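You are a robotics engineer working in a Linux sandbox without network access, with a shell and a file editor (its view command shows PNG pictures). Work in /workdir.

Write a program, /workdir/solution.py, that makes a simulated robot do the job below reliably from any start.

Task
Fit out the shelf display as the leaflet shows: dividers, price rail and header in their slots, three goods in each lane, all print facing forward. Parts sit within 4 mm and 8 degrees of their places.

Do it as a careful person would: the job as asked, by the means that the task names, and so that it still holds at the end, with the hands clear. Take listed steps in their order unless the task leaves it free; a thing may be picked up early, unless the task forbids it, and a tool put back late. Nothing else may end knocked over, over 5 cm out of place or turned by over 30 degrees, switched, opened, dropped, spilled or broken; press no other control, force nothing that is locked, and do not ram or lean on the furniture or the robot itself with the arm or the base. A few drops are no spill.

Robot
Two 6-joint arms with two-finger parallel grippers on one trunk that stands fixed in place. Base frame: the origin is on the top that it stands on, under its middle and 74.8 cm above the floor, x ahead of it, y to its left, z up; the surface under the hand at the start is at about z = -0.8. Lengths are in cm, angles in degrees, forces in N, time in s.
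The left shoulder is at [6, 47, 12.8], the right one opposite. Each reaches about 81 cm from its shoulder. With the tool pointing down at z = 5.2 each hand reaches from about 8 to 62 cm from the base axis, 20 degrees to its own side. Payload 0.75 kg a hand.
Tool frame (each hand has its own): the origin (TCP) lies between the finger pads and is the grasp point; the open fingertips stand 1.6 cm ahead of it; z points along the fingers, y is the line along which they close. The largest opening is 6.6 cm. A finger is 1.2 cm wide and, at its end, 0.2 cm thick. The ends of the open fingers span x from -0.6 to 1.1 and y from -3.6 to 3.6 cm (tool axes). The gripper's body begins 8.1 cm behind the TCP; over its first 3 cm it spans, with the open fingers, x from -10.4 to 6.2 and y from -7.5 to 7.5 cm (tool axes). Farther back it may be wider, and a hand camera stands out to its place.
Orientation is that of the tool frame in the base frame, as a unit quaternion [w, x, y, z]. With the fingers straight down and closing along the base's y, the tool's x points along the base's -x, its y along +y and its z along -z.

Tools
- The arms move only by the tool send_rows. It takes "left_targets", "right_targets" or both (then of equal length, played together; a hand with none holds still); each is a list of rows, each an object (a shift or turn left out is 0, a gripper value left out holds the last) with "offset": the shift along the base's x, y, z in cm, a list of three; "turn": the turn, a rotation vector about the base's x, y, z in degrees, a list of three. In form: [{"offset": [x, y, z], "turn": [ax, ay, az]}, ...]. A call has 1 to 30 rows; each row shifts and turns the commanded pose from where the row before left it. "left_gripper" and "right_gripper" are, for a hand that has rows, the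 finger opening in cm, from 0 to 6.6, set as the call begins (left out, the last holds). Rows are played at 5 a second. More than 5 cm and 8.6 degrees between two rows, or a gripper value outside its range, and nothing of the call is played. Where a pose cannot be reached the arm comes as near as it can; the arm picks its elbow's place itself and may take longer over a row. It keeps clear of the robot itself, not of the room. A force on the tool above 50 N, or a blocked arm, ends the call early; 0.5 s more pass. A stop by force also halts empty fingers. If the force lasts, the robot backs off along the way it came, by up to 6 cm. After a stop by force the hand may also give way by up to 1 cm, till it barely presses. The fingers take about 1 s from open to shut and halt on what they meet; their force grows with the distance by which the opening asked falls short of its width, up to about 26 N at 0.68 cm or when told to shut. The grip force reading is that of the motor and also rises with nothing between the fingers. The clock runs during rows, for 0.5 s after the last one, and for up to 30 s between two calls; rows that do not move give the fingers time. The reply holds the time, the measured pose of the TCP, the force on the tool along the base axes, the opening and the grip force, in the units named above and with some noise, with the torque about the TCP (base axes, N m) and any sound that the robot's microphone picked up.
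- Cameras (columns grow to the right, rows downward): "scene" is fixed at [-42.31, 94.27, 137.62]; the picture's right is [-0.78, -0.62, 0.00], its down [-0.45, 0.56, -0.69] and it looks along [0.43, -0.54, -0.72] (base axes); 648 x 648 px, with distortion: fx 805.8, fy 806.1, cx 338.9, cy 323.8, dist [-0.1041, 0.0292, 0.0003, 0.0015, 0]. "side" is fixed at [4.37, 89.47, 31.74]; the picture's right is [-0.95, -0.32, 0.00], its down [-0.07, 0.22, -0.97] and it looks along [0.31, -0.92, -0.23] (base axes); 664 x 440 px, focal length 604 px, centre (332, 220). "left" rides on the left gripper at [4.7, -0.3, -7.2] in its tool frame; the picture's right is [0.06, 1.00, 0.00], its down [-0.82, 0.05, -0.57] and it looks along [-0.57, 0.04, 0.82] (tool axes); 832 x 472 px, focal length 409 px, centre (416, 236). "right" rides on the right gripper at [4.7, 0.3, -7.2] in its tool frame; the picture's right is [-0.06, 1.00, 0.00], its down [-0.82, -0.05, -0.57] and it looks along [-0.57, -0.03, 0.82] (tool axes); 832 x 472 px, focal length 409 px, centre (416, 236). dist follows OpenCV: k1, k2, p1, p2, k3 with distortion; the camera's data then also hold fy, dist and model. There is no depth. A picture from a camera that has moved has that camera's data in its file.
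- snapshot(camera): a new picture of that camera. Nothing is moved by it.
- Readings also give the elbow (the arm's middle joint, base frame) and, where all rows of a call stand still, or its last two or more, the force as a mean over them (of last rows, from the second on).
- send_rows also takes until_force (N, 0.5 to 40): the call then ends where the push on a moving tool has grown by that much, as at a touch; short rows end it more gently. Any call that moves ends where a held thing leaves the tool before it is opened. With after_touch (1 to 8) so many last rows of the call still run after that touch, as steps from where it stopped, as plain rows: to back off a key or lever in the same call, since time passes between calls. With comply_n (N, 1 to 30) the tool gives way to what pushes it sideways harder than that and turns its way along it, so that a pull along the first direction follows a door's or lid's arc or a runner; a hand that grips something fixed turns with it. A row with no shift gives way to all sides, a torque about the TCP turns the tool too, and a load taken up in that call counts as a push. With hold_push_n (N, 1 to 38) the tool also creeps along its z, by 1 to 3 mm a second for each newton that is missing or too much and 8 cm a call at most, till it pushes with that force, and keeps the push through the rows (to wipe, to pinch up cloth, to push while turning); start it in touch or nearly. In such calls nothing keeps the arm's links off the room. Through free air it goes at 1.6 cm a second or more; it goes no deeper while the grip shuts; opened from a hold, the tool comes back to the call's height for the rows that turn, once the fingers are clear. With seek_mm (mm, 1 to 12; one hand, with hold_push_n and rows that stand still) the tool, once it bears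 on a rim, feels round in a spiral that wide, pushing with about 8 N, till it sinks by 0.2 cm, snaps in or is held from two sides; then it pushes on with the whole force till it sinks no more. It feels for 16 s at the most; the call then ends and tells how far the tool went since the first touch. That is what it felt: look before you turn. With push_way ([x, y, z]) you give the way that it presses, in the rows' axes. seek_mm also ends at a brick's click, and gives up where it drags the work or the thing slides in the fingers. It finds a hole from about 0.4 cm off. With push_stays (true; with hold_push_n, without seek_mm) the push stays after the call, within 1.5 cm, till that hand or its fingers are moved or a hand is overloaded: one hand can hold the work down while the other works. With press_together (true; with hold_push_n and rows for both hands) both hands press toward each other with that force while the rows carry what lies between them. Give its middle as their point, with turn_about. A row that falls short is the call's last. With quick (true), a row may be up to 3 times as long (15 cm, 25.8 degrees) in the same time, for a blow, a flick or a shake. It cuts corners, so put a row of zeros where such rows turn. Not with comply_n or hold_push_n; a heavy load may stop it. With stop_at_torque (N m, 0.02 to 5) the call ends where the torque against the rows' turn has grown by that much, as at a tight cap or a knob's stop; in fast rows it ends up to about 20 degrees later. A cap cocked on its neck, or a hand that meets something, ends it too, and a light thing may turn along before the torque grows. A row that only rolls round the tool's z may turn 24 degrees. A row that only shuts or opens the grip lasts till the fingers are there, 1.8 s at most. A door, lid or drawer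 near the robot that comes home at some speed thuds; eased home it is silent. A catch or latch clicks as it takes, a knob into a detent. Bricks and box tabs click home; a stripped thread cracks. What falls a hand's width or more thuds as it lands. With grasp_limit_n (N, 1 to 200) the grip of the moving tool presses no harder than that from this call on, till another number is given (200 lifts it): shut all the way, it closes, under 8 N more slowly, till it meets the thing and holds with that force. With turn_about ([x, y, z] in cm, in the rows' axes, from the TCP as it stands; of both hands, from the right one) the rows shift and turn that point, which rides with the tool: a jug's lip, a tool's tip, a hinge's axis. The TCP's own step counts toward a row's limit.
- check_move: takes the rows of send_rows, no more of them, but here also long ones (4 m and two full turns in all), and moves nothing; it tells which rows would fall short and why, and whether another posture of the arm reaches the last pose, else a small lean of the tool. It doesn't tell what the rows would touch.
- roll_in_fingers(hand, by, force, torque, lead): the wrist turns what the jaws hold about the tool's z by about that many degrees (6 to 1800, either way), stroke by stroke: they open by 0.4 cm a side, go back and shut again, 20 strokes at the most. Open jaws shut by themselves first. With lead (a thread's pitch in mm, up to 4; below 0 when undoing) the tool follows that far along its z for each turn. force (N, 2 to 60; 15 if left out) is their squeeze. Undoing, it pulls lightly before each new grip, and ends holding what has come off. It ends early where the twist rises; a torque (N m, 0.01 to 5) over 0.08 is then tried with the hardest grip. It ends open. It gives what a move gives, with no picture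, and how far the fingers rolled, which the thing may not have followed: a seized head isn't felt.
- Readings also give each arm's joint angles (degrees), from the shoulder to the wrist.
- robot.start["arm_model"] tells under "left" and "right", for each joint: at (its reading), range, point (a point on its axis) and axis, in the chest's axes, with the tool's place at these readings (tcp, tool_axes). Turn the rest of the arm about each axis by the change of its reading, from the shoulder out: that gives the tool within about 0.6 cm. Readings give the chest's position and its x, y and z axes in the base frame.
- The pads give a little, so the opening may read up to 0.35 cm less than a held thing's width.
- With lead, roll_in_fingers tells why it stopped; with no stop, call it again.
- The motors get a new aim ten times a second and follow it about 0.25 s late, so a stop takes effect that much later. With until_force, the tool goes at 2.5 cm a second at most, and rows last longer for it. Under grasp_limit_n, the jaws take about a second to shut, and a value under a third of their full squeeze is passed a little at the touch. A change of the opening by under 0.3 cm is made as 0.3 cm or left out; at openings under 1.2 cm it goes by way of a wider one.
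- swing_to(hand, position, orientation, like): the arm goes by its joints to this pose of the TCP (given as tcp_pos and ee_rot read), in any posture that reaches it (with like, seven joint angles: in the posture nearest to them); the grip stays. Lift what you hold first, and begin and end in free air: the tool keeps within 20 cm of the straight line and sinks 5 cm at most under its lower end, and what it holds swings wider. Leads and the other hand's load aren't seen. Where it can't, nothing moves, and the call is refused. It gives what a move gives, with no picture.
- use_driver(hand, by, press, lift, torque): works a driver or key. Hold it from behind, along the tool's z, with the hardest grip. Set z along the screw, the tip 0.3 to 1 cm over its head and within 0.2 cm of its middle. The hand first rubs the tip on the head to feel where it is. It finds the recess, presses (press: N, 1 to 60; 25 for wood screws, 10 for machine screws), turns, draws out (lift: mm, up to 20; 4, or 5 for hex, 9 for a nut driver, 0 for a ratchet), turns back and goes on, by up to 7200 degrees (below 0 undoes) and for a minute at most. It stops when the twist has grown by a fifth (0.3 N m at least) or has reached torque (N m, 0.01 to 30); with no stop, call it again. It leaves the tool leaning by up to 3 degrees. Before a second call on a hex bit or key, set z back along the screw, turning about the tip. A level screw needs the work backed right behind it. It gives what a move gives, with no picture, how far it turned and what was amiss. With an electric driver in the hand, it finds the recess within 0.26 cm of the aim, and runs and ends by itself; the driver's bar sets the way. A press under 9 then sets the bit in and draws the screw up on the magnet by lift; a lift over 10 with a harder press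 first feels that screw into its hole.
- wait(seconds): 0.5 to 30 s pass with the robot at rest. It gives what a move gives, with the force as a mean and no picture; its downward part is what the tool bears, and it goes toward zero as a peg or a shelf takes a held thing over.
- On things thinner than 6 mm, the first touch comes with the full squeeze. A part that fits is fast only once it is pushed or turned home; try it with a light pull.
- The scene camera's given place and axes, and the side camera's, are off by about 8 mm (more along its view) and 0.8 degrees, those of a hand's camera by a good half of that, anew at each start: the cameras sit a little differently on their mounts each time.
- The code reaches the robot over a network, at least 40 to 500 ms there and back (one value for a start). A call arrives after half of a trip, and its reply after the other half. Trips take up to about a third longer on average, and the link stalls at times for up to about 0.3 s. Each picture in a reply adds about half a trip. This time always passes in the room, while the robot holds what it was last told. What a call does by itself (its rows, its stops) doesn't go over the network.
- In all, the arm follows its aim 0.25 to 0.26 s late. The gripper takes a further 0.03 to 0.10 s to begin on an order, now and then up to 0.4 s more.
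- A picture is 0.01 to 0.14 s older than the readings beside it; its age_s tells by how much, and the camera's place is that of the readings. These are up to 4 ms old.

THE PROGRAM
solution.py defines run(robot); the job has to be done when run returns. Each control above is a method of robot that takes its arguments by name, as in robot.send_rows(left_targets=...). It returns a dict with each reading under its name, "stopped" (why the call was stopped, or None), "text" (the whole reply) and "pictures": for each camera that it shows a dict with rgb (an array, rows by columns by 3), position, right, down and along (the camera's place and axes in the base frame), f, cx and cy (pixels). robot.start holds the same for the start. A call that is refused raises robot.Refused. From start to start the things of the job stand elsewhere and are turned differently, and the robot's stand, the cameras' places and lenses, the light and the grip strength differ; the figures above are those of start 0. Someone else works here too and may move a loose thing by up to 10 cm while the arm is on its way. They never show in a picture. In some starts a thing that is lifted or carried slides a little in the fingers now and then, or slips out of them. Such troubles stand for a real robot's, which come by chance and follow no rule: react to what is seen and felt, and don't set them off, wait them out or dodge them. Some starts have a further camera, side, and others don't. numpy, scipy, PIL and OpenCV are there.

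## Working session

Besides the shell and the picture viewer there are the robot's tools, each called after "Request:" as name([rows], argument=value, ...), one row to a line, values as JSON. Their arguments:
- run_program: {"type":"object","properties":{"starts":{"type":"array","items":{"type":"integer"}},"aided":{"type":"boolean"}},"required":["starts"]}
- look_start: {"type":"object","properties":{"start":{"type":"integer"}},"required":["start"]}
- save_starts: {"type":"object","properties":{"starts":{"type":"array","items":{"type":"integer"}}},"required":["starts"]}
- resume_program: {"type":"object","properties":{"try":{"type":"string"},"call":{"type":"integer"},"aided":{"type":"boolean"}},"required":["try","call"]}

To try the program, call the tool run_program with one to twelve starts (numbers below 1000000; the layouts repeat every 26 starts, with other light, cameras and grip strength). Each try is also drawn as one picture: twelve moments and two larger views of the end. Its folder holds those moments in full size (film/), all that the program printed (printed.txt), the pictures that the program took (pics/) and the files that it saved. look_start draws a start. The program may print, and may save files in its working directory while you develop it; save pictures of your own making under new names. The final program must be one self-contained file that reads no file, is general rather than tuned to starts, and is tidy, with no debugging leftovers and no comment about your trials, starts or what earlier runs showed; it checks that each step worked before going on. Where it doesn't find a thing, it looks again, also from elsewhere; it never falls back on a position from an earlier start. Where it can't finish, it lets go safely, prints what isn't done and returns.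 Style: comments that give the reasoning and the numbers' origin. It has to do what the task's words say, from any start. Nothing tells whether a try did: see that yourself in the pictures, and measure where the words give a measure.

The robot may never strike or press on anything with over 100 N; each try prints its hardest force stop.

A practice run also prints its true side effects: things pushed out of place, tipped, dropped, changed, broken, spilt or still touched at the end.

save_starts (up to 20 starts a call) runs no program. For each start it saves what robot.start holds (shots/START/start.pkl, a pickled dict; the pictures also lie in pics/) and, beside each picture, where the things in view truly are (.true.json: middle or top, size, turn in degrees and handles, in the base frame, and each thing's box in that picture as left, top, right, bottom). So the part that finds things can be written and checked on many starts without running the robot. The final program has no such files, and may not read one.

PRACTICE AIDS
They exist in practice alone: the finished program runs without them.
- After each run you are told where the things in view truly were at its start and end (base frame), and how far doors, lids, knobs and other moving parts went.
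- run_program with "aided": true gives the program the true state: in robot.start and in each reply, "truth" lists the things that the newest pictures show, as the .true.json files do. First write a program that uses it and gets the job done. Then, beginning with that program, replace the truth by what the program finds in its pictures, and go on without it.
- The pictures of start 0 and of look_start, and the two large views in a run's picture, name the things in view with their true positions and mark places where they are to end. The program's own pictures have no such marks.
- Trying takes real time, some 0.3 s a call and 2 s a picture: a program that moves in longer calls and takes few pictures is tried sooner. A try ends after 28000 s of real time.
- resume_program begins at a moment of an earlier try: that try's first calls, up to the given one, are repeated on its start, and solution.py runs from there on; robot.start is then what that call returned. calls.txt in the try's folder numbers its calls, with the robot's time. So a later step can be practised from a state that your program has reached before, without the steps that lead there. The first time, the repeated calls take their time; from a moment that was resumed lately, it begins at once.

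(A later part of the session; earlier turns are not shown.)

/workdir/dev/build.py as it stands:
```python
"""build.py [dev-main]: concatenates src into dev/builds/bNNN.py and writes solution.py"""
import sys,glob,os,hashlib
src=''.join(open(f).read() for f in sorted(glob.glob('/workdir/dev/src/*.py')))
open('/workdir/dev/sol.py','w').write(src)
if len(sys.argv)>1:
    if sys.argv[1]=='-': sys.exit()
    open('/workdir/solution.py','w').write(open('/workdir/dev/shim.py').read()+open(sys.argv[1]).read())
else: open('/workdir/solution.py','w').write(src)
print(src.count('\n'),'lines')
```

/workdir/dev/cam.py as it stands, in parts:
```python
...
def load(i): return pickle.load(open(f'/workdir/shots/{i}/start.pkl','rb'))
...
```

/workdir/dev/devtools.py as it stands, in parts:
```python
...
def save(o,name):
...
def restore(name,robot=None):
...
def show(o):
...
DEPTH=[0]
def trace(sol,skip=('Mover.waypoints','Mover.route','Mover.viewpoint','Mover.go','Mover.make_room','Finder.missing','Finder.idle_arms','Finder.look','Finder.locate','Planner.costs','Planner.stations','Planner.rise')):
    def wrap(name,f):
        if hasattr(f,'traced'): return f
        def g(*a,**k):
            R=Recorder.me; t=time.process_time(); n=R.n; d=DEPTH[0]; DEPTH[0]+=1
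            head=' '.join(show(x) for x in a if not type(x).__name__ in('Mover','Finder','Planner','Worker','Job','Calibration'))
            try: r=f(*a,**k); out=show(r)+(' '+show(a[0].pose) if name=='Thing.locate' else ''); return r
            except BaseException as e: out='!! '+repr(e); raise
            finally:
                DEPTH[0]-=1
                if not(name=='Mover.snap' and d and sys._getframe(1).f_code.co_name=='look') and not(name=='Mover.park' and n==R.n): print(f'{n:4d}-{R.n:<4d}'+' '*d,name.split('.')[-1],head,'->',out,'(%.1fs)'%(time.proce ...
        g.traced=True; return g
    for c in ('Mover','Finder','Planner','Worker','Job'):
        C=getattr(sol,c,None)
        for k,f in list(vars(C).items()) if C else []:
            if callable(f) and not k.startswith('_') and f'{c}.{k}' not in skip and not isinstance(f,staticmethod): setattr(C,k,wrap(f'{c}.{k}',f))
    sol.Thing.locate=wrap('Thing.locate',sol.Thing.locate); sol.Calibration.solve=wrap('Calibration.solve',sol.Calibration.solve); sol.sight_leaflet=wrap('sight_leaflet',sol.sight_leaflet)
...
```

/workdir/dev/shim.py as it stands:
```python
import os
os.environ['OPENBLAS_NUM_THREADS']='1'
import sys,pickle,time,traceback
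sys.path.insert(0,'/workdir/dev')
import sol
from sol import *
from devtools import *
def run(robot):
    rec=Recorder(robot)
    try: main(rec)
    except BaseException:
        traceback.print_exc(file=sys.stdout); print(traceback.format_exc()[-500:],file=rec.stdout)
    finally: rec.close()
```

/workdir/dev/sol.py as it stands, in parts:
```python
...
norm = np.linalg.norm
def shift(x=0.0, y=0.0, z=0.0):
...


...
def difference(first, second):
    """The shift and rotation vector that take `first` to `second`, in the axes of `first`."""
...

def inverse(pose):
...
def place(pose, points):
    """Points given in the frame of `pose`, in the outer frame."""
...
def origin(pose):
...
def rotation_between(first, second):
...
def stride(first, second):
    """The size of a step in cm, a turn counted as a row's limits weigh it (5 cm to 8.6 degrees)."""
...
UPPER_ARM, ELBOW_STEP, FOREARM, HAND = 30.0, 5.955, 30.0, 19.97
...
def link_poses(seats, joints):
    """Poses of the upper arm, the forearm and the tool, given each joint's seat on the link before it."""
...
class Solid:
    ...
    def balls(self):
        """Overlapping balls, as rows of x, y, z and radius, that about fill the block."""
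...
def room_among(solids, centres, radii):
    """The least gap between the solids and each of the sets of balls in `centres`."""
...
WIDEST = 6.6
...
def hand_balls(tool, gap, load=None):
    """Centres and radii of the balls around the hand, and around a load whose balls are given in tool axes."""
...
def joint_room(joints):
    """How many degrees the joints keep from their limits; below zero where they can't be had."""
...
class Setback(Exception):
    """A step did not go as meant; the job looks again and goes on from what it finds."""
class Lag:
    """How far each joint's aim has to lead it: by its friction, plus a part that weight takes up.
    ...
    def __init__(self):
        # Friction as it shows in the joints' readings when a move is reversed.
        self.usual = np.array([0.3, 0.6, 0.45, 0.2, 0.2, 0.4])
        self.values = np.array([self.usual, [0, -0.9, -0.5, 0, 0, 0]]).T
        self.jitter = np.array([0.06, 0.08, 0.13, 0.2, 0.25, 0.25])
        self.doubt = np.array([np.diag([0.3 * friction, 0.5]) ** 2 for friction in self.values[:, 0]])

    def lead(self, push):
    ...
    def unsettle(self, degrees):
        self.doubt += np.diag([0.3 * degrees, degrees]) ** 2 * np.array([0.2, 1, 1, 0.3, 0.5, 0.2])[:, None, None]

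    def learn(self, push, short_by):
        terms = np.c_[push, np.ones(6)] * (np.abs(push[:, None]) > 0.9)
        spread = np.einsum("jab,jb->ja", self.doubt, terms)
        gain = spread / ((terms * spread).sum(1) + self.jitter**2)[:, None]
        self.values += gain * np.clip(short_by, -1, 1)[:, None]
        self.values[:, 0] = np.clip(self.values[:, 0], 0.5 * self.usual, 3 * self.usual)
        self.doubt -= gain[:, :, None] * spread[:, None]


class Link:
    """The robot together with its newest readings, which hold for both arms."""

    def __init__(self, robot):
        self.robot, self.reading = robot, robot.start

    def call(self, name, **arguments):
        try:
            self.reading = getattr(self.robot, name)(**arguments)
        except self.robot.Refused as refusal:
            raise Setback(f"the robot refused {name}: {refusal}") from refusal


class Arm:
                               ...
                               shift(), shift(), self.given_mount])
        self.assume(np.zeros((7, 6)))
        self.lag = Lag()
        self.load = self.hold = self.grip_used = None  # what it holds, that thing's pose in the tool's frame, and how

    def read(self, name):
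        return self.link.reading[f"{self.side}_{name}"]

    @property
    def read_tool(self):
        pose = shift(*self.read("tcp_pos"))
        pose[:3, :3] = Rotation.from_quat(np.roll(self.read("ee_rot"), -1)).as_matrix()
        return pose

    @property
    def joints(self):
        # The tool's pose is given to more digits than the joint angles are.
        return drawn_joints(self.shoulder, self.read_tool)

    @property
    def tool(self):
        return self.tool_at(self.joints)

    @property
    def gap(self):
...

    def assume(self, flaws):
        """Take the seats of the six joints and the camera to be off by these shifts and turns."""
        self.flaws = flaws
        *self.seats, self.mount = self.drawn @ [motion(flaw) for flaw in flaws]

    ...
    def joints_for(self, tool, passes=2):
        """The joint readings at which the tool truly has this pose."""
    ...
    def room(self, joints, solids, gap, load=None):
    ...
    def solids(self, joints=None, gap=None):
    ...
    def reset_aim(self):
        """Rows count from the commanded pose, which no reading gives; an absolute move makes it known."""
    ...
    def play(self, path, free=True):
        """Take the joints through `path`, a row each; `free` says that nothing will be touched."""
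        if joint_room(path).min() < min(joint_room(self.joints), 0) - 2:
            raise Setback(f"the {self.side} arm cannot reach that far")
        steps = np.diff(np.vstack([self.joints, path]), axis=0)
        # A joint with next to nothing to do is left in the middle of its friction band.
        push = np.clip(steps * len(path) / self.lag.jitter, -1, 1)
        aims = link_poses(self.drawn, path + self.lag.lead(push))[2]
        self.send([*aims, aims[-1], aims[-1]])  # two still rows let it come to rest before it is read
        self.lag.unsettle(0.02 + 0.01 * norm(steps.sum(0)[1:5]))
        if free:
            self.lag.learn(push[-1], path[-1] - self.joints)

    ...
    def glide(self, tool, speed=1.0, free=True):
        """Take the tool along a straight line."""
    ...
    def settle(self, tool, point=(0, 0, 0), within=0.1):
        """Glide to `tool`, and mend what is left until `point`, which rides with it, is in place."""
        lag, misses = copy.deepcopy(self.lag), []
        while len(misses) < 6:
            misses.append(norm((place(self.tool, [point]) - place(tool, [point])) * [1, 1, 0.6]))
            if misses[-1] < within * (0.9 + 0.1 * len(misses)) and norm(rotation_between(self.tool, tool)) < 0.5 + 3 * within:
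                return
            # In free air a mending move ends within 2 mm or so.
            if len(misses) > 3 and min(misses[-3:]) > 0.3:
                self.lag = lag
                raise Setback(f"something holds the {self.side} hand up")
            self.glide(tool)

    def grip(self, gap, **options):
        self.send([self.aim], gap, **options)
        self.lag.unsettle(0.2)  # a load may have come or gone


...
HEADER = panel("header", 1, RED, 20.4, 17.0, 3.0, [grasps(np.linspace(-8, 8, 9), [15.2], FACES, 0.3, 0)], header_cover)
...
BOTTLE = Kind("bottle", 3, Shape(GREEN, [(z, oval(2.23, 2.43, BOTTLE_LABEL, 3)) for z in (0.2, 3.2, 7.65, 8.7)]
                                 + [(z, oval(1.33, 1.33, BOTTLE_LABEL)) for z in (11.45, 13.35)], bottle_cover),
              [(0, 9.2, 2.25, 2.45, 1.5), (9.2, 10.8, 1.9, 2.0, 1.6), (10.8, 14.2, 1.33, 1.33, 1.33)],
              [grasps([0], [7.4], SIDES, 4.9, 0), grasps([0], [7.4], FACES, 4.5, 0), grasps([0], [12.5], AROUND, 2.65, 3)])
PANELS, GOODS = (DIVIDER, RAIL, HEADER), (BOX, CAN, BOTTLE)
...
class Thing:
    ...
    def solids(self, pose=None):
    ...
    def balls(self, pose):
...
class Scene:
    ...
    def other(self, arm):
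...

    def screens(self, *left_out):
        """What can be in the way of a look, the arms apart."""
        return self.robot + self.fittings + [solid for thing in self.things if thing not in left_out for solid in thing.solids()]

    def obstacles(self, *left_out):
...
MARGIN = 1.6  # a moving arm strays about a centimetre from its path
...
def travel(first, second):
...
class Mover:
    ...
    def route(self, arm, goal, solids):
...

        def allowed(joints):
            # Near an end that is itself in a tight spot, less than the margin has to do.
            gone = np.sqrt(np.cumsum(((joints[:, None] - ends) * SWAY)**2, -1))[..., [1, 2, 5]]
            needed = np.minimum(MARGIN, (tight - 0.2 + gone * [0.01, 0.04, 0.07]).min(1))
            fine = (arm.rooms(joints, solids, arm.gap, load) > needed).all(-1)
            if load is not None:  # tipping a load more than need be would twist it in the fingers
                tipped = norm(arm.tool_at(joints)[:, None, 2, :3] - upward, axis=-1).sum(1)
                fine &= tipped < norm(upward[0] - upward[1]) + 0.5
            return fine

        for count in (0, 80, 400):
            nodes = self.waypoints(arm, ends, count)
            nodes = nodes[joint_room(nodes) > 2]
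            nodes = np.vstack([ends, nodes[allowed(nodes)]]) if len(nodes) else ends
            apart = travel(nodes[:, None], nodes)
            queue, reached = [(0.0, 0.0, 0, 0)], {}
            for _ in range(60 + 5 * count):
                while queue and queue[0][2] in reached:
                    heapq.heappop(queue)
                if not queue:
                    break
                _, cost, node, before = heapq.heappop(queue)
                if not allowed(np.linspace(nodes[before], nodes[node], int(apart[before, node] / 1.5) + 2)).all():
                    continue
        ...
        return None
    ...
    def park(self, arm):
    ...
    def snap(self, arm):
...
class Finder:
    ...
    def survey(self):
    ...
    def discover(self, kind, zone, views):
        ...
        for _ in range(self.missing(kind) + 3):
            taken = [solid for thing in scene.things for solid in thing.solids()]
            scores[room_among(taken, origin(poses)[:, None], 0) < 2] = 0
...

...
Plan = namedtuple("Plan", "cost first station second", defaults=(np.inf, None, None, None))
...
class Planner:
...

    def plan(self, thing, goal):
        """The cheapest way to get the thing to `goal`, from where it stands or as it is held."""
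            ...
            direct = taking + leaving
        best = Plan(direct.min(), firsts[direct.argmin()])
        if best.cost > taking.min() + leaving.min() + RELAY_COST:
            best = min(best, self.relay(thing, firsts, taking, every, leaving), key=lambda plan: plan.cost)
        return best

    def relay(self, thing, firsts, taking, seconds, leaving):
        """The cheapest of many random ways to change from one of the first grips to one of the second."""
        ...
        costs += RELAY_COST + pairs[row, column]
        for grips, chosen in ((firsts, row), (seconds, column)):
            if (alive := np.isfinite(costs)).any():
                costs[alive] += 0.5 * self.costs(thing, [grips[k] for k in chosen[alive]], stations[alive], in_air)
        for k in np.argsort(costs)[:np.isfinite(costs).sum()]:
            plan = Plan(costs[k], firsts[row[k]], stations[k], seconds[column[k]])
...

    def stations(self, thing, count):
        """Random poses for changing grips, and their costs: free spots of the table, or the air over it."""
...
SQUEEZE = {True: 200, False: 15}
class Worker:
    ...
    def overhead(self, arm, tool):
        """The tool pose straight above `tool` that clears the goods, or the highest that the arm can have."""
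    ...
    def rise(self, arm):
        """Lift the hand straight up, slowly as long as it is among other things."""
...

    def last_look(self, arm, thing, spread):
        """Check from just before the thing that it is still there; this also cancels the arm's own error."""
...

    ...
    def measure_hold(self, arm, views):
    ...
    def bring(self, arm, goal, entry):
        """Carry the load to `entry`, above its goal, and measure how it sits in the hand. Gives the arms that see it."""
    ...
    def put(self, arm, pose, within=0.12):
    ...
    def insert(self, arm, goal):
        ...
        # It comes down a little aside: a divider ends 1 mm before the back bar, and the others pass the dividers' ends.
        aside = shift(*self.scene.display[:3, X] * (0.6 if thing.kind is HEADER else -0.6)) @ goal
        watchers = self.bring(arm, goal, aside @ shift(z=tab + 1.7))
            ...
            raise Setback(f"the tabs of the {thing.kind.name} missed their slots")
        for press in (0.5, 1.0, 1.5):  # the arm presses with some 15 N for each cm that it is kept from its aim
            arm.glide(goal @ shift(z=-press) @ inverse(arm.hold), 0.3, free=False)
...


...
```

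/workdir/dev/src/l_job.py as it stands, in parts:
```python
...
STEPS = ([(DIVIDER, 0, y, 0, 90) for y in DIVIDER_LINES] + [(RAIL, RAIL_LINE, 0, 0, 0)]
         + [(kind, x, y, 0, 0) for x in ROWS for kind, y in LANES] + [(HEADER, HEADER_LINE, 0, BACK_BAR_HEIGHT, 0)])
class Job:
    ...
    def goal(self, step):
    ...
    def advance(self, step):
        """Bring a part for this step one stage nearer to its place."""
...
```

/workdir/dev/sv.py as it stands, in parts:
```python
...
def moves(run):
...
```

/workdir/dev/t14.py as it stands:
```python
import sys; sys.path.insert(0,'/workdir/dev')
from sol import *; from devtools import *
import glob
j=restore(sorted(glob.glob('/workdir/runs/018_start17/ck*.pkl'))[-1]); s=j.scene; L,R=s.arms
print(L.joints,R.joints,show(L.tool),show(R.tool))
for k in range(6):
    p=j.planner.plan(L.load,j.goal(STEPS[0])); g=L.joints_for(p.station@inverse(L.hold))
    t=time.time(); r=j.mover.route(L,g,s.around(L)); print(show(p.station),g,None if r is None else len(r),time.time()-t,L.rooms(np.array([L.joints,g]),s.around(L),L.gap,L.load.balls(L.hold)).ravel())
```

```bash
cd /workdir/dev && python - <<'E'
import re
def sub(f,a,b):
    s=open(f).read(); assert s.count(a)==1,(f,a,s.count(a)); open(f,'w').write(s.replace(a,b))
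open('ed.py','w').write('''def sub(f,a,b):
    import glob
    f=glob.glob(f'/workdir/dev/src/{f}*.py')[0] if len(f)<3 else f
    s=open(f).read(); assert s.count(a)==1,(f,a,s.count(a)); open(f,'w').write(s.replace(a,b))
def between(f,a,z,b):
    import glob
    f=glob.glob(f'/workdir/dev/src/{f}*.py')[0] if len(f)<3 else f
    s=open(f).read(); assert s.count(a)==1,(f,a,s.count(a)); i=s.index(a); j=s.index(z,i+1) if z else len(s); open(f,'w').write(s[:i]+b+s[j:])
''')
from ed import *
between('c','    def learn(self, push, short_by):','class Link:','''    def learn(self, push, short_by, elbow):
        # The robot meets its aim to a millimetre, which takes more degrees the straighter the elbow is.
        jitter = self.jitter / np.sin(np.radians(elbow - 11) / 2) ** np.array([0, 1, 1, 0, 0.5, 0])
        terms = np.c_[push, np.ones(6)] * (np.abs(push[:, None]) > 0.9)
        spread = np.einsum("jab,jb->ja", self.doubt, terms)
        gain = spread / ((terms * spread).sum(1) + jitter**2)[:, None]
        self.values += gain * np.clip(short_by, -1, 1)[:, None]
        self.values[:, 0] = np.clip(self.values[:, 0], 0.4 * self.usual, 1.7 * self.usual)
        self.doubt -= gain[:, :, None] * spread[:, None]


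''')
sub('c','self.usual = np.array([0.3, 0.6, 0.45, 0.2, 0.2, 0.4])','self.usual = np.array([0.3, 0.62, 0.4, 0.2, 0.12, 0.3])')
sub('c','self.doubt += np.diag([0.3 * degrees, degrees]) ** 2 * np.array([0.2, 1, 1, 0.3, 0.5, 0.2])[:, None, None]',
 'self.doubt += np.diag([0.3 * degrees, degrees]) ** 2 * np.array([0.1, 1, 0.3, 0.1, 0.1, 0.1])[:, None, None]')
sub('c','self.lag.learn(push[-1], path[-1] - self.joints)','self.lag.learn(push[-1], path[-1] - self.joints, path[-1, 2])')
between('c','        lag, misses = copy.deepcopy(self.lag), []','    def grip(','''        lag, misses = copy.deepcopy(self.lag), []
        while len(misses) < 6:
            misses.append((place(self.tool, [point]) - place(tool, [point])) * [1, 1, 0.6])
            if (norm(misses[-1]) < within * (0.9 + 0.1 * len(misses))
                    and norm(rotation_between(self.tool, tool)) < 0.7 + 3 * within):
                return
            # In free air mending moves end within 2 mm or so, now on this side and now on that.
            if len(misses) > 3 and norm(np.mean(misses[-3:], 0)) > 0.3 < norm(misses[-1]):
                self.lag = lag
                raise Setback(f"something holds the {self.side} hand up")
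            self.glide(tool)

''')
# routes: tipping is a wish, not a must
sub('h','''        def allowed(joints):''','''        def allowed(joints, tipping):''')
sub('h','fine &= tipped < norm(upward[0] - upward[1]) + 0.5','fine &= tipped < norm(upward[0] - upward[1]) + tipping')
sub('h','for count in (0, 80, 400):','for count, tipping in ((0, 0.5), (80, 0.5), (80, 1.5), (300, 4)):')
sub('h','nodes[allowed(nodes)]','nodes[allowed(nodes, tipping)]')
sub('h','int(apart[before, node] / 1.5) + 2)).all():','int(apart[before, node] / 1.5) + 2), tipping).all():')
sub('j','''    def plan(self, thing, goal):''','''    def carrying(self, grips, starts, ends):
        """What it costs to carry the thing between these poses with each grip."""
        arms, grasps, _, _ = map(np.array, zip(*grips))
        costs = np.zeros(len(grips))
        for arm in set(arms):
            own = arms == arm
            costs[own] = travel(*(arm.joints_for((poses @ grasps)[own], passes=0) for poses in (starts, ends))) / 100
        return np.nan_to_num(costs**2, nan=np.inf)

    def plan(self, thing, goal):''')
sub('j','''        best = Plan(direct.min(), firsts[direct.argmin()])''','''        direct += self.carrying(firsts, thing.pose, goal)
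        best = Plan(direct.min(), firsts[direct.argmin()])''')
sub('j','self.relay(thing, firsts, taking, every, leaving)','self.relay(thing, goal, firsts, taking, every, leaving)')
sub('j','def relay(self, thing, firsts,','def relay(self, thing, goal, firsts,')
between('j','        for grips, chosen in ((firsts, row), (seconds, column)):','        for k in np.argsort(costs)','''        for grips, chosen, end in ((firsts, row, thing.pose), (seconds, column, goal)):
            if (alive := np.isfinite(costs)).any():
                some = [grips[k] for k in chosen[alive]]
                costs[alive] += 0.5 * self.costs(thing, some, stations[alive], in_air) + self.carrying(some, stations[alive], end)
''')
E
cat > sv3.py <<'E'
# replay the lag filter offline: one-step prediction error in cm
from sv import *
seats=np.array([shift(),shift(),shift(ELBOW_STEP,0,UPPER_ARM),shift(z=FOREARM),shift(),shift()])
MM=[moves(r) for r in ['018_start9','018_start3','018_start17','014_start0','013_start17','013_start9']]
def score(w,base=.02,rate=.01,fr=.3):
  E=[]
  for M in MM:
    for s in ('left','right'):
        L=Lag()
        for m in M:
            if m['s']!=s: continue
            d=m['q']-m['q0']
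            deg=.2 if m['rows']==1 else base+rate*norm(d[1:5])
            L.doubt+=np.diag([fr*deg,deg])**2*np.array(w)[:,None,None]
            if m['rows']<5 or abs(m['F'][2])>5: continue
            push=np.sign(d)*(np.abs(d)>np.array([.15,.3,.5,.4,.5,.4]))
            e=(m['aim']-m['q']-L.lead(push))*np.abs(push)
            if norm(d)<25: E.append(origin(link_poses(seats,np.r_[0,m['q'][1:]]+e)[2])-origin(link_poses(seats,np.r_[0,m['q'][1:]])[2]))
            L.learn(push,e,m['q'][2])
  return np.sqrt((np.array(E)**2).mean(0))*10,len(E)
for w in ([.2,1,1,.3,.5,.2],[.1,1,.3,.1,.1,.1],[.03,.5,.1,.03,.03,.03],[.01,.3,.03,.01,.01,.01],[.003,.3,.01,.003,.003,.003]):
    print(w,score(w),score(w,.1),score(w,fr=.15),score(w,fr=.5))
E
python build.py -; python sv3.py
```

```text
[0.2, 1, 1, 0.3, 0.5, 0.2] (array([0.88, 0.83, 3.04]), 113) (array([0.88, 0.84, 3.06]), 113) (array([0.84, 0.82, 2.97]), 113) (array([0.92, 0.82, 3.11]), 113)
[0.1, 1, 0.3, 0.1, 0.1, 0.1] (array([0.88, 0.81, 3.07]), 113) (array([0.87, 0.83, 3.09]), 113) (array([0.84, 0.81, 2.99]), 113) (array([0.91, 0.81, 3.13]), 113)
[0.03, 0.5, 0.1, 0.03, 0.03, 0.03] (array([0.89, 0.77, 3.08]), 113) (array([0.88, 0.79, 3.1 ]), 113) (array([0.86, 0.77, 2.99]), 113) (array([0.94, 0.78, 3.16]), 113)
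[0.01, 0.3, 0.03, 0.01, 0.01, 0.01] (array([0.91, 0.74, 3.09]), 113) (array([0.9 , 0.75, 3.11]), 113) (array([0.88, 0.74, 3.01]), 113) (array([0.95, 0.74, 3.16]), 113)
[0.003, 0.3, 0.01, 0.003, 0.003, 0.003] (array([0.94, 0.71, 3.13]), 113) (array([0.94, 0.72, 3.14]), 113) (array([0.92, 0.72, 3.06]), 113) (array([0.97, 0.71, 3.2 ]), 113)
```

```bash
cd /workdir/dev && grep -n "def carrying\|tipping\|def learn" src/*.py && ls && cat src/k_work.py | head -30
```

```text
src/c_arm.py:93:    def learn(self, push, short_by, elbow):
src/h_move.py:41:        def allowed(joints, tipping):
src/h_move.py:46:            if load is not None:  # tipping a load more than need be would twist it in the fingers
src/h_move.py:48:                fine &= tipped < norm(upward[0] - upward[1]) + tipping
src/h_move.py:51:        for count, tipping in ((0, 0.5), (80, 0.5), (80, 1.5), (300, 4)):
src/h_move.py:54:            nodes = np.vstack([ends, nodes[allowed(nodes, tipping)]]) if len(nodes) else ends
src/h_move.py:63:                if not allowed(np.linspace(nodes[before], nodes[node], int(apart[before, node] / 1.5) + 2), tipping).all():
src/j_plan.py:50:    def carrying(self, grips, starts, ends):
__pycache__
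aims.py
avg.py
ba.py
base0.py
build.py
calfit.py
calx.py
calx2.py
calx3.py
cam.py
cols.py
devtools.py
ed.py
errm.py
fing.py
grip.py
gripviews.pkl
kin.py
lg.py
m_a.py
m_all.py
m_b.py
m_cal.py
m_survey.py
m_x.py
o.sh
o1
o2
off.py
pv.py
rect.py
resume.txt
room.py
servo.py
sheet.py
shim.py
sol.py
src
sv.py
sv2.py
sv3.py
t1.py
t10.py
t11.py
t12.py
t13.py
t14.py
t2.py
t3.py
t4.py
t5.py
t6.py
t7.py
t8.py
t9.py
tcal.py
tfit.py
truths.py
unwrap_bottle.npy
unwrap_can.npy
vw.py


# ---------------------------------------------------------------------------
# Handling the parts.
# ---------------------------------------------------------------------------

SQUEEZE = {True: 200, False: 15}


class Worker:
    def __init__(self, scene, mover):
        self.scene, self.mover = scene, mover

    def overhead(self, arm, tool):
        """The tool pose straight above `tool` that clears the goods, or the highest that the arm can have."""
        scene, tools = self.scene, shift(z=np.arange(1, 19.0)) @ tool
        joints = arm.joints_for(tools)
        load = None if arm.load is None else arm.load.balls(arm.hold)
        rooms = arm.room(np.nan_to_num(joints), scene.obstacles(arm.load), arm.gap)
        possible = np.cumprod((joint_room(joints) > 0) & (rooms > min(rooms[0], 1) - 0.4)).sum()
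        clear = arm.room(np.nan_to_num(joints), scene.goods_layer + scene.screens(arm.load)[len(scene.robot):], arm.gap, load)
        return tools[max(min(possible - 1, (clear < min(MARGIN, clear.max())).sum()), 0)]

    def come_over(self, arm, tool):
        top = self.overhead(arm, tool)
        self.mover.make_room(arm, blend(tool, top, [0, 0.5, 1]))
        self.mover.go(arm, arm.joints_for(top))

    def rise(self, arm):
        """Lift the hand straight up, slowly as long as it is among other things."""
```

```bash
cd /workdir/dev && python - <<'E'
from ed import *
import glob
sub('c','''    def assume(self, flaws):''','''    @property
    def load_balls(self):
        return None if self.load is None else self.load.balls(self.hold)

    def grips(self, width):
        """Whether the shut fingers have something this wide between them; the pads give by 1 to 3 mm."""
        return self.gap > 0.1 and abs(self.gap + 0.15 - width) < 0.55

    def assume(self, flaws):''')
for f in glob.glob('src/[hk]*.py'):
    s=open(f).read()
    s=s.replace("        load = None if arm.load is None else arm.load.balls(arm.hold)\n","        load = arm.load_balls\n")
    open(f,'w').write(s)
sub('h','''        load = arm.load_balls
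        above = arm.room(np.array([arm.joints, goal]), scene.goods_layer, arm.gap, load)''','''        above = arm.room(np.array([arm.joints, goal]), scene.goods_layer, arm.gap, arm.load_balls)''')
sub('h','''        load = arm.load_balls
        if other.load is None and arm.room(arm.joints_for(tools), other.solids(), WIDEST, load)''','''        if other.load is None and arm.room(arm.joints_for(tools), other.solids(), WIDEST, arm.load_balls)''')
between('k','    def overhead(self','    def come_over','''    def overhead(self, arm, tool):
        """The tool pose straight above `tool` that is higher than the goods, or the highest that the arm can have."""
        scene, tools = self.scene, shift(z=np.arange(22.0)) @ tool
        joints = np.nan_to_num(arm.joints_for(tools))
        rooms = arm.room(joints, scene.obstacles(arm.load), arm.gap)
        possible = np.cumprod((joint_room(joints) > 0) & (rooms > min(rooms[0], 1) - 0.4)).sum()
        centres, radii = hand_balls(tools, arm.gap, arm.load_balls)
        clear = np.minimum((centres[..., Z] - radii).min(-1) - origin(scene.bench)[Z] - BOTTLE.height * scene.scale,
                           room_among(scene.parts(arm.load), centres, radii))
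        return tools[min(max(possible - 1, 0), (clear < MARGIN).sum())]

''')
between('k','    def rise(self','    def last_look','''    def rise(self, arm):
        """Lift the hand straight up, slowly as long as it is among other things."""
        start, top = arm.tool, self.overhead(arm, arm.tool)
        if stride(start, top) > 5:
            arm.glide(shift(z=4) @ start, 0.6, free=False)
        if stride(start, top) > 0:
            arm.glide(top, 1.5, free=False)

    def close_on(self, thing, grip):
        arm, before = grip.arm, grip.arm.gap
        arm.grip(0, grasp_limit_n=SQUEEZE[thing.kind in PANELS])
        if not arm.grips(grip.width):
            arm.grip(before)
            raise Setback(f"the fingers found no hold on a {thing.kind.name}")
        arm.load, arm.hold, arm.grip_used = thing, inverse(grip.grasp), grip

    def recover(self):
        """After a setback, feel what the hands still hold and lift them clear."""
        arms = self.scene.arms
        arms[0].link.call("wait", seconds=1.5)  # fingers that have lost their load shut within this time
        for arm in arms:
            if arm.load is not None and not arm.grips(arm.grip_used.width):
                arm.load = None
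        for arm in arms:
            with suppress(Setback):
                self.rise(arm)

''')
sub('g','''    def screens(self, *left_out):
        """What can be in the way of a look, the arms apart."""
        return self.robot + self.fittings + [solid for thing in self.things if thing not in left_out for solid in thing.solids()]
''','''    def parts(self, *left_out):
        return [solid for thing in self.things if thing not in left_out for solid in thing.solids()]

    def screens(self, *left_out):
        """What can be in the way of a look, the arms apart."""
        return self.robot + self.fittings + self.parts(*left_out)
''')
sub('i','taken = [solid for thing in scene.things for solid in thing.solids()]','taken = scene.parts()')
between('k','        aside = shift(','        for press in','''        aside = self.scene.display[:3, X] * (1 if thing.kind is HEADER else -1)
        watchers = self.bring(arm, goal, shift(*0.6 * aside) @ goal @ shift(z=tab + 1.7))
        for across in (0, 0, 0.15, -0.15, 0.3, -0.3):
            self.put(arm, shift(*0.45 * aside) @ goal @ shift(across, 0, tab + 0.6), 0.2)
            self.put(arm, goal @ shift(across, 0, tab + 0.35), 0.08)
            arm.glide(goal @ shift(across, 0, tab - 0.75) @ inverse(arm.hold), 0.2, free=False)
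            if difference(goal, thing.pose)[Z] < tab - 0.3:
                break
            arm.glide(shift(z=1.2) @ arm.tool, 0.5, free=False)
            self.measure_hold(arm, [self.mover.snap(each) for each in watchers])
        else:
            raise Setback(f"the tabs of the {thing.kind.name} miss their slots")
''')
open('src/l_job.py','a').write('''        raise Setback(f"the {kind.name} does not stay in its place")

    def persist(self, action, *arguments):
        """Try the action again after each setback, ten times at most."""
        for _ in range(9):
            try:
                return action(*arguments)
            except Setback:
                self.worker.recover()
        return action(*arguments)
''')
E
cat > m_all.py <<'E'
def main(robot):
    trace(sol)
    R=open('/workdir/dev/resume.txt').read().split()
    if robot.start['t']>1:
        job=restore(f'/workdir/runs/{R[0]}/ck{R[1]}.pkl',robot); job.scene.arms[0].link.reading=robot.start; robot.n=int(R[1])
    else:
        job=Job(robot)
        for a in job.scene.arms: a.reset_aim()
        job.finder.survey()
    bad=0
    for step in STEPS:
      for k in range(4):
        if step in job.done: break
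        save(job,f'ck{robot.n}.pkl'); print('CK',robot.n,show(step),'t',robot.t)
        try: job.advance(step); print('OFF',step[0].name,difference(job.goal(step),job.done[step].pose))
        except Setback as e:
            save(job,f'ck{robot.n}.pkl'); print('SETBACK',robot.n,e); bad+=1
            if k==2 or bad>6: raise
            job.worker.recover()
    for a in job.scene.arms: job.mover.park(a)
E
sed -i "s/'Planner.rise'/'Planner.carrying','Planner.relay','Job.goal','Worker.overhead'/" devtools.py
python build.py m_all.py; python t14.py; rm -rf ../runs/0{19,20,21}* ../runs/*/pics
```

```text
1850 lines
[-71.17   0.99 129.84  59.42  39.17  79.64] [  9.99   5.46  65.14   0.12 100.18   0.01] <28.51 16.45 7.77 h164.3 l140.6> <45.64 -40.25 32.45 h-9.2 l170.1>
<21.96 0.02 22.90 h38.2 l5.5> [-80.8   -1.27  90.39  21.06  60.8  146.68] 2 0.021413326263427734 [4.   3.   1.52 4.   3.   3.  ]
<23.69 0.03 22.14 h36.3 l11.5> [-75.95   3.03  83.75  14.13  66.71 156.09] 2 0.021854639053344727 [4.   3.   1.52 4.   3.   3.  ]
<25.64 -3.04 21.11 h38.7 l8.2> [-79.48  -0.57 101.31  36.1   39.06 133.82] 2 0.026375293731689453 [4.   3.   1.52 4.   3.   3.  ]
<22.04 0.62 20.54 h53.9 l10.9> [-83.55   5.26  84.21  25.14  70.83 129.25] 2 0.021735429763793945 [4.   3.   1.52 4.   3.   3.  ]
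<23.97 0.52 18.72 h41.4 l5.3> [-78.77  -0.37  97.49  23.49  53.38 142.31] 2 0.026072025299072266 [4.   3.   1.52 4.   3.   3.  ]
<30.56 -3.11 22.02 h33.8 l3.3> [-68.17   7.1   82.88  11.44  54.04 165.64] 3 0.02963089942932129 [4.   3.   1.52 4.   3.   3.  ]
```

Request:
run_program(starts=[9,3,17,0,7,21], aided=true)

```text
start 9: the program ran to its end; ended at 1486 s after 659 calls; force stops 1, the hardest at 69 N; side effects: sd pads broken; picture: runs/022_start9/film.png
truly, at the start (base frame, cm): shelf divider middle [26.4, 34.6, 3.5], turned 3.0 degrees; shelf divider middle [26.6, 30.5, 3.5], turned 3.0 degrees; shelf divider middle [26.8, 26.5, 3.5], turned 3.0 degrees; shelf divider middle [27.0, 22.4, 3.5], turned 3.0 degrees; price rail middle [39.2, 29.2, 2.4], turned -87.0 degrees; header board middle [44.1, 29.5, 10.6], turned -87.0 degrees; dish soap bottle middle [28.3, -43.7, 7.1], turned -178.0 degrees; dish soap bottle middle [47.3, -31.7, 7.1], turned -159.0 degrees; dish soap bottle middle [17.7, -6.7, 7.1], turned 32.0 degrees; scouring powder can middle [21.2, -35.9, 6.0], turned -148.0 degrees; scouring powder can middle [39.6, -36.4, 6.0], turned -163.0 degrees; scouring powder can middle [44.7, -47.8, 6.0], turned -103.0 degrees; soap pad box middle [26.6, -23.8, 4.9], turned 74.0 degrees; soap pad box middle [34.5, -18.1, 4.9], turned 130.0 degrees; soap pad box middle [44.4, -22.4, 4.9], turned -145.0 degrees; leaflet middle [60.5, -3.8, 12.9], turned -88.0 degrees
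truly, at the end (base frame, cm): shelf divider middle [34.3, -10.2, 3.5], turned 3.0 degrees; shelf divider middle [33.3, 9.9, 3.5], turned 3.0 degrees; shelf divider middle [33.7, 3.2, 3.5], turned 3.0 degrees; shelf divider middle [34.1, -3.5, 3.5], turned 3.0 degrees; price rail middle [25.6, -0.6, 2.4], turned -87.0 degrees; header board middle [44.4, 29.4, 10.6], turned -87.0 degrees; dish soap bottle middle [28.3, -43.7, 7.1], turned -178.0 degrees; dish soap bottle middle [47.3, -31.7, 7.1], turned -159.0 degrees; dish soap bottle middle [17.7, -6.7, 7.1], turned 32.0 degrees; scouring powder can middle [21.2, -35.9, 6.0], turned -148.0 degrees; scouring powder can middle [39.6, -36.4, 6.0], turned -163.0 degrees; scouring powder can middle [44.7, -47.8, 6.0], turned -103.0 degrees; soap pad box middle [26.6, -23.8, 4.9], turned 74.0 degrees; soap pad box middle [34.5, -18.1, 4.9], turned 130.0 degrees; soap pad box middle [37.8, -6.3, 6.6], turned -73.0 degrees; leaflet middle [60.5, -3.8, 12.9], turned -88.0 degrees
.kind in GOODS else RACK_ZONE, [], 2)
    ~~~~~~~~~~~^^^^^^^^^^^^^^^^^^^^^^^^^^^^^^^^^^^^^^^^^^^^^^^^^^^^^^^^^^^^^^^^^^^^^^^
  File "/workdir/dev/devtools.py", line 72, in g
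    try: r=f(*a,**k); out=show(r)+(' '+show(a[0].pose) if name=='Thing.locate' else ''); return r
           ~^^^^^^^^
  File "/workdir/dev/sol.py", line 1423, in search
    raise Setback("not found: " + ", ".join(f"{self.missing(kind)} x {kind.name}" for kind in kinds if self.missing(kind)))
sol.Setback: not found: 1 x box

start 3: the program ran to its end; ended at 698 s after 297 calls; force stops 1, the hardest at 50 N; side effects: sd rail is still touched; picture: runs/022_start3/film.png
truly, at the start (base frame, cm): shelf divider middle [25.9, 37.6, 3.5], turned 5.0 degrees; shelf divider middle [26.2, 33.5, 3.5], turned 5.0 degrees; shelf divider middle [26.6, 29.4, 3.5], turned 5.0 degrees; shelf divider middle [26.9, 25.2, 3.5], turned 5.0 degrees; price rail middle [38.9, 32.5, 2.3], turned -85.0 degrees; header board middle [43.8, 32.9, 10.8], turned -85.0 degrees; dish soap bottle middle [30.1, -39.7, 7.2], turned 22.0 degrees; dish soap bottle middle [18.6, -32.7, 7.2], turned 168.0 degrees; dish soap bottle middle [25.1, -23.5, 7.2], turned -139.0 degrees; scouring powder can middle [12.8, -2.8, 6.0], turned 63.0 degrees; scouring powder can middle [35.0, -18.1, 6.0], turned 138.0 degrees; scouring powder can middle [44.6, -17.6, 6.0], turned 58.0 degrees; soap pad box middle [43.4, -39.8, 5.0], turned -13.0 degrees; soap pad box middle [20.1, -14.4, 5.0], turned 56.0 degrees; soap pad box middle [52.7, -33.8, 5.0], turned -7.0 degrees; leaflet middle [59.5, 2.1, 12.9], turned -85.0 degrees
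truly, at the end (base frame, cm): shelf divider middle [33.5, 13.2, 3.5], turned 5.0 degrees; shelf divider middle [34.0, 6.4, 3.5], turned 5.0 degrees; shelf divider middle [34.6, -0.4, 3.5], turned 5.0 degrees; shelf divider middle [35.2, -7.2, 3.5], turned 5.0 degrees; price rail middle [24.9, -2.6, 22.5], turned -96.0 degrees; header board middle [43.8, 32.9, 10.8], turned -85.0 degrees; dish soap bottle middle [30.1, -39.7, 7.2], turned 22.0 degrees; dish soap bottle middle [18.6, -32.7, 7.2], turned 168.0 degrees; dish soap bottle middle [25.1, -23.5, 7.2], turned -139.0 degrees; scouring powder can middle [12.8, -2.8, 6.0], turned 63.0 degrees; scouring powder can middle [35.0, -18.1, 6.0], turned 138.0 degrees; scouring powder can middle [44.6, -17.6, 6.0], turned 58.0 degrees; soap pad box middle [43.4, -39.8, 5.0], turned -13.0 degrees; soap pad box middle [20.1, -14.4, 5.0], turned 56.0 degrees; soap pad box middle [52.7, -33.8, 5.0], turned -7.0 degrees; leaflet middle [59.5, 2.1, 12.9], turned -85.0 degrees
~~~~~~~^^^^^^^^^^^^^
  File "/workdir/dev/devtools.py", line 72, in g
    try: r=f(*a,**k); out=show(r)+(' '+show(a[0].pose) if name=='Thing.locate' else ''); return r
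           ~^^^^^^^^
  File "/workdir/dev/sol.py", line 1703, in hand_over
    taker.settle(thing.pose @ plan.second.grasp)
    ~~~~~~~~~~~~^^^^^^^^^^^^^^^^^^^^^^^^^^^^^^^^
  File "/workdir/dev/sol.py", line 470, in settle
    raise Setback(f"something holds the {self.side} hand up")
sol.Setback: something holds the right hand up

start 17: the program ran to its end; ended at 762 s after 355 calls; force stops 3, the hardest at 63 N; side effects: none; picture: runs/022_start17/film.png
truly, at the start (base frame, cm): shelf divider middle [34.6, 23.2, 3.2], turned -13.0 degrees; shelf divider middle [33.7, 19.5, 3.2], turned -13.0 degrees; shelf divider middle [32.9, 15.7, 3.2], turned -13.0 degrees; shelf divider middle [32.0, 12.0, 3.2], turned -13.0 degrees; price rail middle [45.7, 14.7, 2.2], turned -103.0 degrees; header board middle [50.2, 13.7, 10.0], turned -103.0 degrees; dish soap bottle middle [17.5, -14.2, 6.7], turned 96.0 degrees; dish soap bottle middle [27.1, -32.8, 6.7], turned -134.0 degrees; dish soap bottle middle [-2.1, -18.2, 6.7], turned -157.0 degrees; scouring powder can middle [17.9, -22.4, 5.6], turned 163.0 degrees; scouring powder can middle [12.3, -58.7, 5.6], turned 131.0 degrees; scouring powder can middle [-4.6, -28.3, 5.6], turned 60.0 degrees; soap pad box middle [20.3, 0.2, 4.6], turned 67.0 degrees; soap pad box middle [47.0, -41.2, 4.6], turned -75.0 degrees; soap pad box middle [38.5, -58.3, 4.6], turned 85.0 degrees; leaflet middle [57.5, -16.2, 13.0], turned -103.0 degrees
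truly, at the end (base frame, cm): shelf divider middle [34.3, -2.6, 3.2], turned -13.0 degrees; shelf divider middle [30.0, -21.1, 3.2], turned -13.0 degrees; shelf divider middle [31.5, -15.0, 3.2], turned -13.0 degrees; shelf divider middle [32.9, -8.8, 3.2], turned -13.0 degrees; price rail middle [45.7, 14.7, 2.2], turned -103.0 degrees; header board middle [50.4, 13.6, 10.0], turned -103.0 degrees; dish soap bottle middle [17.5, -14.2, 6.7], turned 96.0 degrees; dish soap bottle middle [27.1, -32.8, 6.7], turned -134.0 degrees; dish soap bottle middle [-2.1, -18.2, 6.7], turned -157.0 degrees; scouring powder can middle [17.9, -22.4, 5.6], turned 163.0 degrees; scouring powder can middle [12.3, -58.7, 5.6], turned 131.0 degrees; scouring powder can middle [-4.6, -28.3, 5.6], turned 60.0 degrees; soap pad box middle [20.3, 0.2, 4.6], turned 67.0 degrees; soap pad box middle [47.0, -41.2, 4.6], turned -75.0 degrees; soap pad box middle [38.5, -58.3, 4.6], turned 85.0 degrees; leaflet middle [57.5, -16.2, 13.0], turned -103.0 degrees
 443, in play
    self.send([*aims, aims[-1], aims[-1]])  # two still rows let it come to rest before it is read
    ~~~~~~~~~^^^^^^^^^^^^^^^^^^^^^^^^^^^^^
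  File "/workdir/dev/sol.py", line 433, in send
    raise Setback(f"the {self.side} arm stopped: {self.link.reading['stopped'] or 'out of reach'}")
sol.Setback: the left arm stopped: stopped in row 11 (left hand): the force on the tool passed its limit at 58 N (the readings are from after the stop); the commanded pose is now the measured one

start 0: the program ran to its end; ended at 243 s after 81 calls; force stops 0; side effects: none; picture: runs/022_start0/film.png
truly, at the start (base frame, cm): shelf divider middle [27.4, 35.6, 2.8], turned 2.0 degrees; shelf divider middle [27.6, 31.5, 2.8], turned 2.0 degrees; shelf divider middle [27.8, 27.5, 2.8], turned 2.0 degrees; shelf divider middle [27.9, 23.4, 2.8], turned 2.0 degrees; price rail middle [40.2, 30.0, 1.7], turned -88.0 degrees; header board middle [45.1, 30.2, 10.0], turned -88.0 degrees; dish soap bottle middle [27.2, -20.2, 6.4], turned -115.0 degrees; dish soap bottle middle [32.2, -32.2, 6.4], turned 24.0 degrees; dish soap bottle middle [43.3, -13.8, 6.4], turned 9.0 degrees; scouring powder can middle [43.0, -21.8, 5.3], turned -60.0 degrees; scouring powder can middle [43.3, -29.5, 5.3], turned -99.0 degrees; scouring powder can middle [22.7, -10.4, 5.3], turned -38.0 degrees; soap pad box middle [17.2, -26.7, 4.3], turned 131.0 degrees; soap pad box middle [16.7, 4.7, 4.3], turned -42.0 degrees; soap pad box middle [55.8, -31.1, 4.3], turned 20.0 degrees; leaflet middle [59.5, 1.6, 12.2], turned -90.0 degrees
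truly, at the end (base frame, cm): shelf divider middle [27.4, 35.6, 2.8], turned 2.0 degrees; shelf divider middle [27.6, 31.5, 2.8], turned 2.0 degrees; shelf divider middle [27.8, 27.5, 2.8], turned 2.0 degrees; shelf divider middle [27.9, 23.4, 2.8], turned 2.0 degrees; price rail middle [40.2, 30.0, 1.7], turned -88.0 degrees; header board middle [45.1, 30.2, 10.0], turned -88.0 degrees; dish soap bottle middle [27.2, -20.2, 6.4], turned -115.0 degrees; dish soap bottle middle [32.2, -32.2, 6.4], turned 24.0 degrees; dish soap bottle middle [43.3, -13.8, 6.4], turned 9.0 degrees; scouring powder can middle [43.0, -21.8, 5.3], turned -60.0 degrees; scouring powder can middle [43.3, -29.5, 5.3], turned -99.0 degrees; scouring powder can middle [22.7, -10.4, 5.3], turned -38.0 degrees; soap pad box middle [17.2, -26.7, 4.3], turned 131.0 degrees; soap pad box middle [16.7, 4.7, 4.3], turned -42.0 degrees; soap pad box middle [55.8, -31.1, 4.3], turned 20.0 degrees; leaflet middle [59.5, 1.6, 12.2], turned -90.0 degrees
  File "solution.py", line 28, in main
    try: job.advance(step); print('OFF',step[0].name,difference(job.goal(step),job.done[step].pose))
         ~~~~~~~~~~~^^^^^^
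  File "/workdir/dev/devtools.py", line 72, in g
    try: r=f(*a,**k); out=show(r)+(' '+show(a[0].pose) if name=='Thing.locate' else ''); return r
           ~^^^^^^^^
  File "/workdir/dev/sol.py", line 1832, in advance
    raise Setback(f"no way to get a {kind.name} to its place")
sol.Setback: no way to get a divider to its place

start 7: the program ran to its end; ended at 895 s after 458 calls; force stops 0; side effects: sd rail is still touched; picture: runs/022_start7/film.png
truly, at the start (base frame, cm): shelf divider middle [15.0, 32.3, 3.3], turned 14.0 degrees; shelf divider middle [15.9, 28.5, 3.3], turned 14.0 degrees; shelf divider middle [16.9, 24.7, 3.3], turned 14.0 degrees; shelf divider middle [17.8, 20.9, 3.3], turned 14.0 degrees; price rail middle [28.7, 29.7, 2.3], turned -76.0 degrees; header board middle [33.2, 30.9, 10.3], turned -76.0 degrees; dish soap bottle middle [19.8, -11.7, 6.8], turned 95.0 degrees; dish soap bottle middle [10.3, -19.9, 6.8], turned 14.0 degrees; dish soap bottle middle [38.7, -38.6, 6.8], turned 148.0 degrees; scouring powder can middle [53.9, -30.3, 5.8], turned -6.0 degrees; scouring powder can middle [43.2, -29.1, 5.8], turned 169.0 degrees; scouring powder can middle [18.0, -40.2, 5.8], turned -47.0 degrees; soap pad box middle [29.3, -20.6, 4.8], turned 177.0 degrees; soap pad box middle [43.0, -8.1, 4.8], turned 112.0 degrees; soap pad box middle [20.2, -23.9, 4.8], turned 96.0 degrees; red price ticket middle [16.4, 85.1, 2.6], turned -76.0 degrees
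truly, at the end (base frame, cm): shelf divider middle [26.4, 9.2, 3.3], turned 14.0 degrees; shelf divider middle [28.1, 3.0, 3.3], turned 14.0 degrees; shelf divider middle [31.2, -9.6, 3.3], turned 14.0 degrees; shelf divider middle [29.7, -3.5, 3.4], turned 14.0 degrees; price rail middle [21.6, -4.4, 18.6], turned -76.0 degrees; header board middle [33.5, 30.9, 10.3], turned -76.0 degrees; dish soap bottle middle [19.8, -11.7, 6.8], turned 95.0 degrees; dish soap bottle middle [10.3, -19.9, 6.8], turned 14.0 degrees; dish soap bottle middle [38.7, -38.6, 6.8], turned 148.0 degrees; scouring powder can middle [53.9, -30.3, 5.8], turned -6.0 degrees; scouring powder can middle [43.2, -29.1, 5.8], turned 169.0 degrees; scouring powder can middle [18.0, -40.2, 5.8], turned -47.0 degrees; soap pad box middle [29.3, -20.6, 4.8], turned 177.0 degrees; soap pad box middle [43.0, -8.1, 4.8], turned 112.0 degrees; soap pad box middle [20.2, -23.9, 4.8], turned 96.0 degrees; leaflet middle [54.5, 2.1, 14.2], turned -76.0 degrees
ile "solution.py", line 28, in main
    try: job.advance(step); print('OFF',step[0].name,difference(job.goal(step),job.done[step].pose))
         ~~~~~~~~~~~^^^^^^
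  File "/workdir/dev/devtools.py", line 72, in g
    try: r=f(*a,**k); out=show(r)+(' '+show(a[0].pose) if name=='Thing.locate' else ''); return r
           ~^^^^^^^^
  File "/workdir/dev/sol.py", line 1832, in advance
    raise Setback(f"no way to get a {kind.name} to its place")
sol.Setback: no way to get a price rail to its place

start 21: the program ran to its end; ended at 1978 s after 1018 calls; force stops 0; side effects: sd header is still touched; picture: runs/022_start21/film.png
truly, at the start (base frame, cm): shelf divider middle [34.9, 29.9, 3.0], turned -5.0 degrees; shelf divider middle [34.6, 25.7, 3.0], turned -5.0 degrees; shelf divider middle [34.3, 21.6, 3.0], turned -5.0 degrees; shelf divider middle [33.9, 17.5, 3.0], turned -5.0 degrees; price rail middle [46.9, 22.7, 1.9], turned -95.0 degrees; header board middle [51.9, 22.3, 10.4], turned -95.0 degrees; dish soap bottle middle [28.8, -55.1, 6.7], turned -174.0 degrees; dish soap bottle middle [29.2, -23.0, 6.7], turned -1.0 degrees; dish soap bottle middle [46.2, -27.8, 6.7], turned 39.0 degrees; scouring powder can middle [22.0, 5.4, 5.6], turned -108.0 degrees; scouring powder can middle [25.1, -36.5, 5.6], turned 83.0 degrees; scouring powder can middle [34.6, -32.5, 5.6], turned -80.0 degrees; soap pad box middle [18.3, -15.8, 4.5], turned -108.0 degrees; soap pad box middle [61.5, -35.7, 4.5], turned 63.0 degrees; soap pad box middle [46.9, -43.3, 4.5], turned -77.0 degrees; leaflet middle [63.5, -2.6, 12.6], turned -96.0 degrees
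truly, at the end (base frame, cm): shelf divider middle [37.3, -9.1, 3.0], turned -5.0 degrees; shelf divider middle [36.8, -16.2, 3.0], turned -5.0 degrees; shelf divider middle [38.4, 4.6, 3.0], turned -5.0 degrees; shelf divider middle [37.9, -2.2, 3.0], turned -5.0 degrees; price rail middle [29.3, -5.0, 1.9], turned -95.0 degrees; header board middle [46.3, -5.2, 14.1], turned -94.0 degrees; dish soap bottle middle [33.0, 1.6, 8.4], turned -95.0 degrees; dish soap bottle middle [43.4, 0.8, 8.4], turned -95.0 degrees; dish soap bottle middle [38.1, 1.2, 8.4], turned -93.0 degrees; scouring powder can middle [37.7, -5.5, 7.2], turned -94.0 degrees; scouring powder can middle [32.3, -5.1, 7.2], turned -94.0 degrees; scouring powder can middle [43.0, -5.9, 7.2], turned -94.0 degrees; soap pad box middle [37.2, -12.2, 6.2], turned -95.0 degrees; soap pad box middle [31.9, -11.8, 6.2], turned -95.0 degrees; soap pad box middle [42.2, -12.6, 6.2], turned -95.0 degrees; leaflet middle [63.5, -2.6, 12.6], turned -96.0 degrees
sol.py", line 1836, in advance
    self.worker.insert(arm, goal) if kind in PANELS else self.worker.set_down(arm, goal, 2.0)
    ~~~~~~~~~~~~~~~~~~^^^^^^^^^^^
  File "/workdir/dev/devtools.py", line 72, in g
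    try: r=f(*a,**k); out=show(r)+(' '+show(a[0].pose) if name=='Thing.locate' else ''); return r
           ~^^^^^^^^
  File "/workdir/dev/sol.py", line 1777, in insert
    raise Setback(f"the {thing.kind.name} does not go into its slots")
sol.Setback: the header does not go into its slots
```

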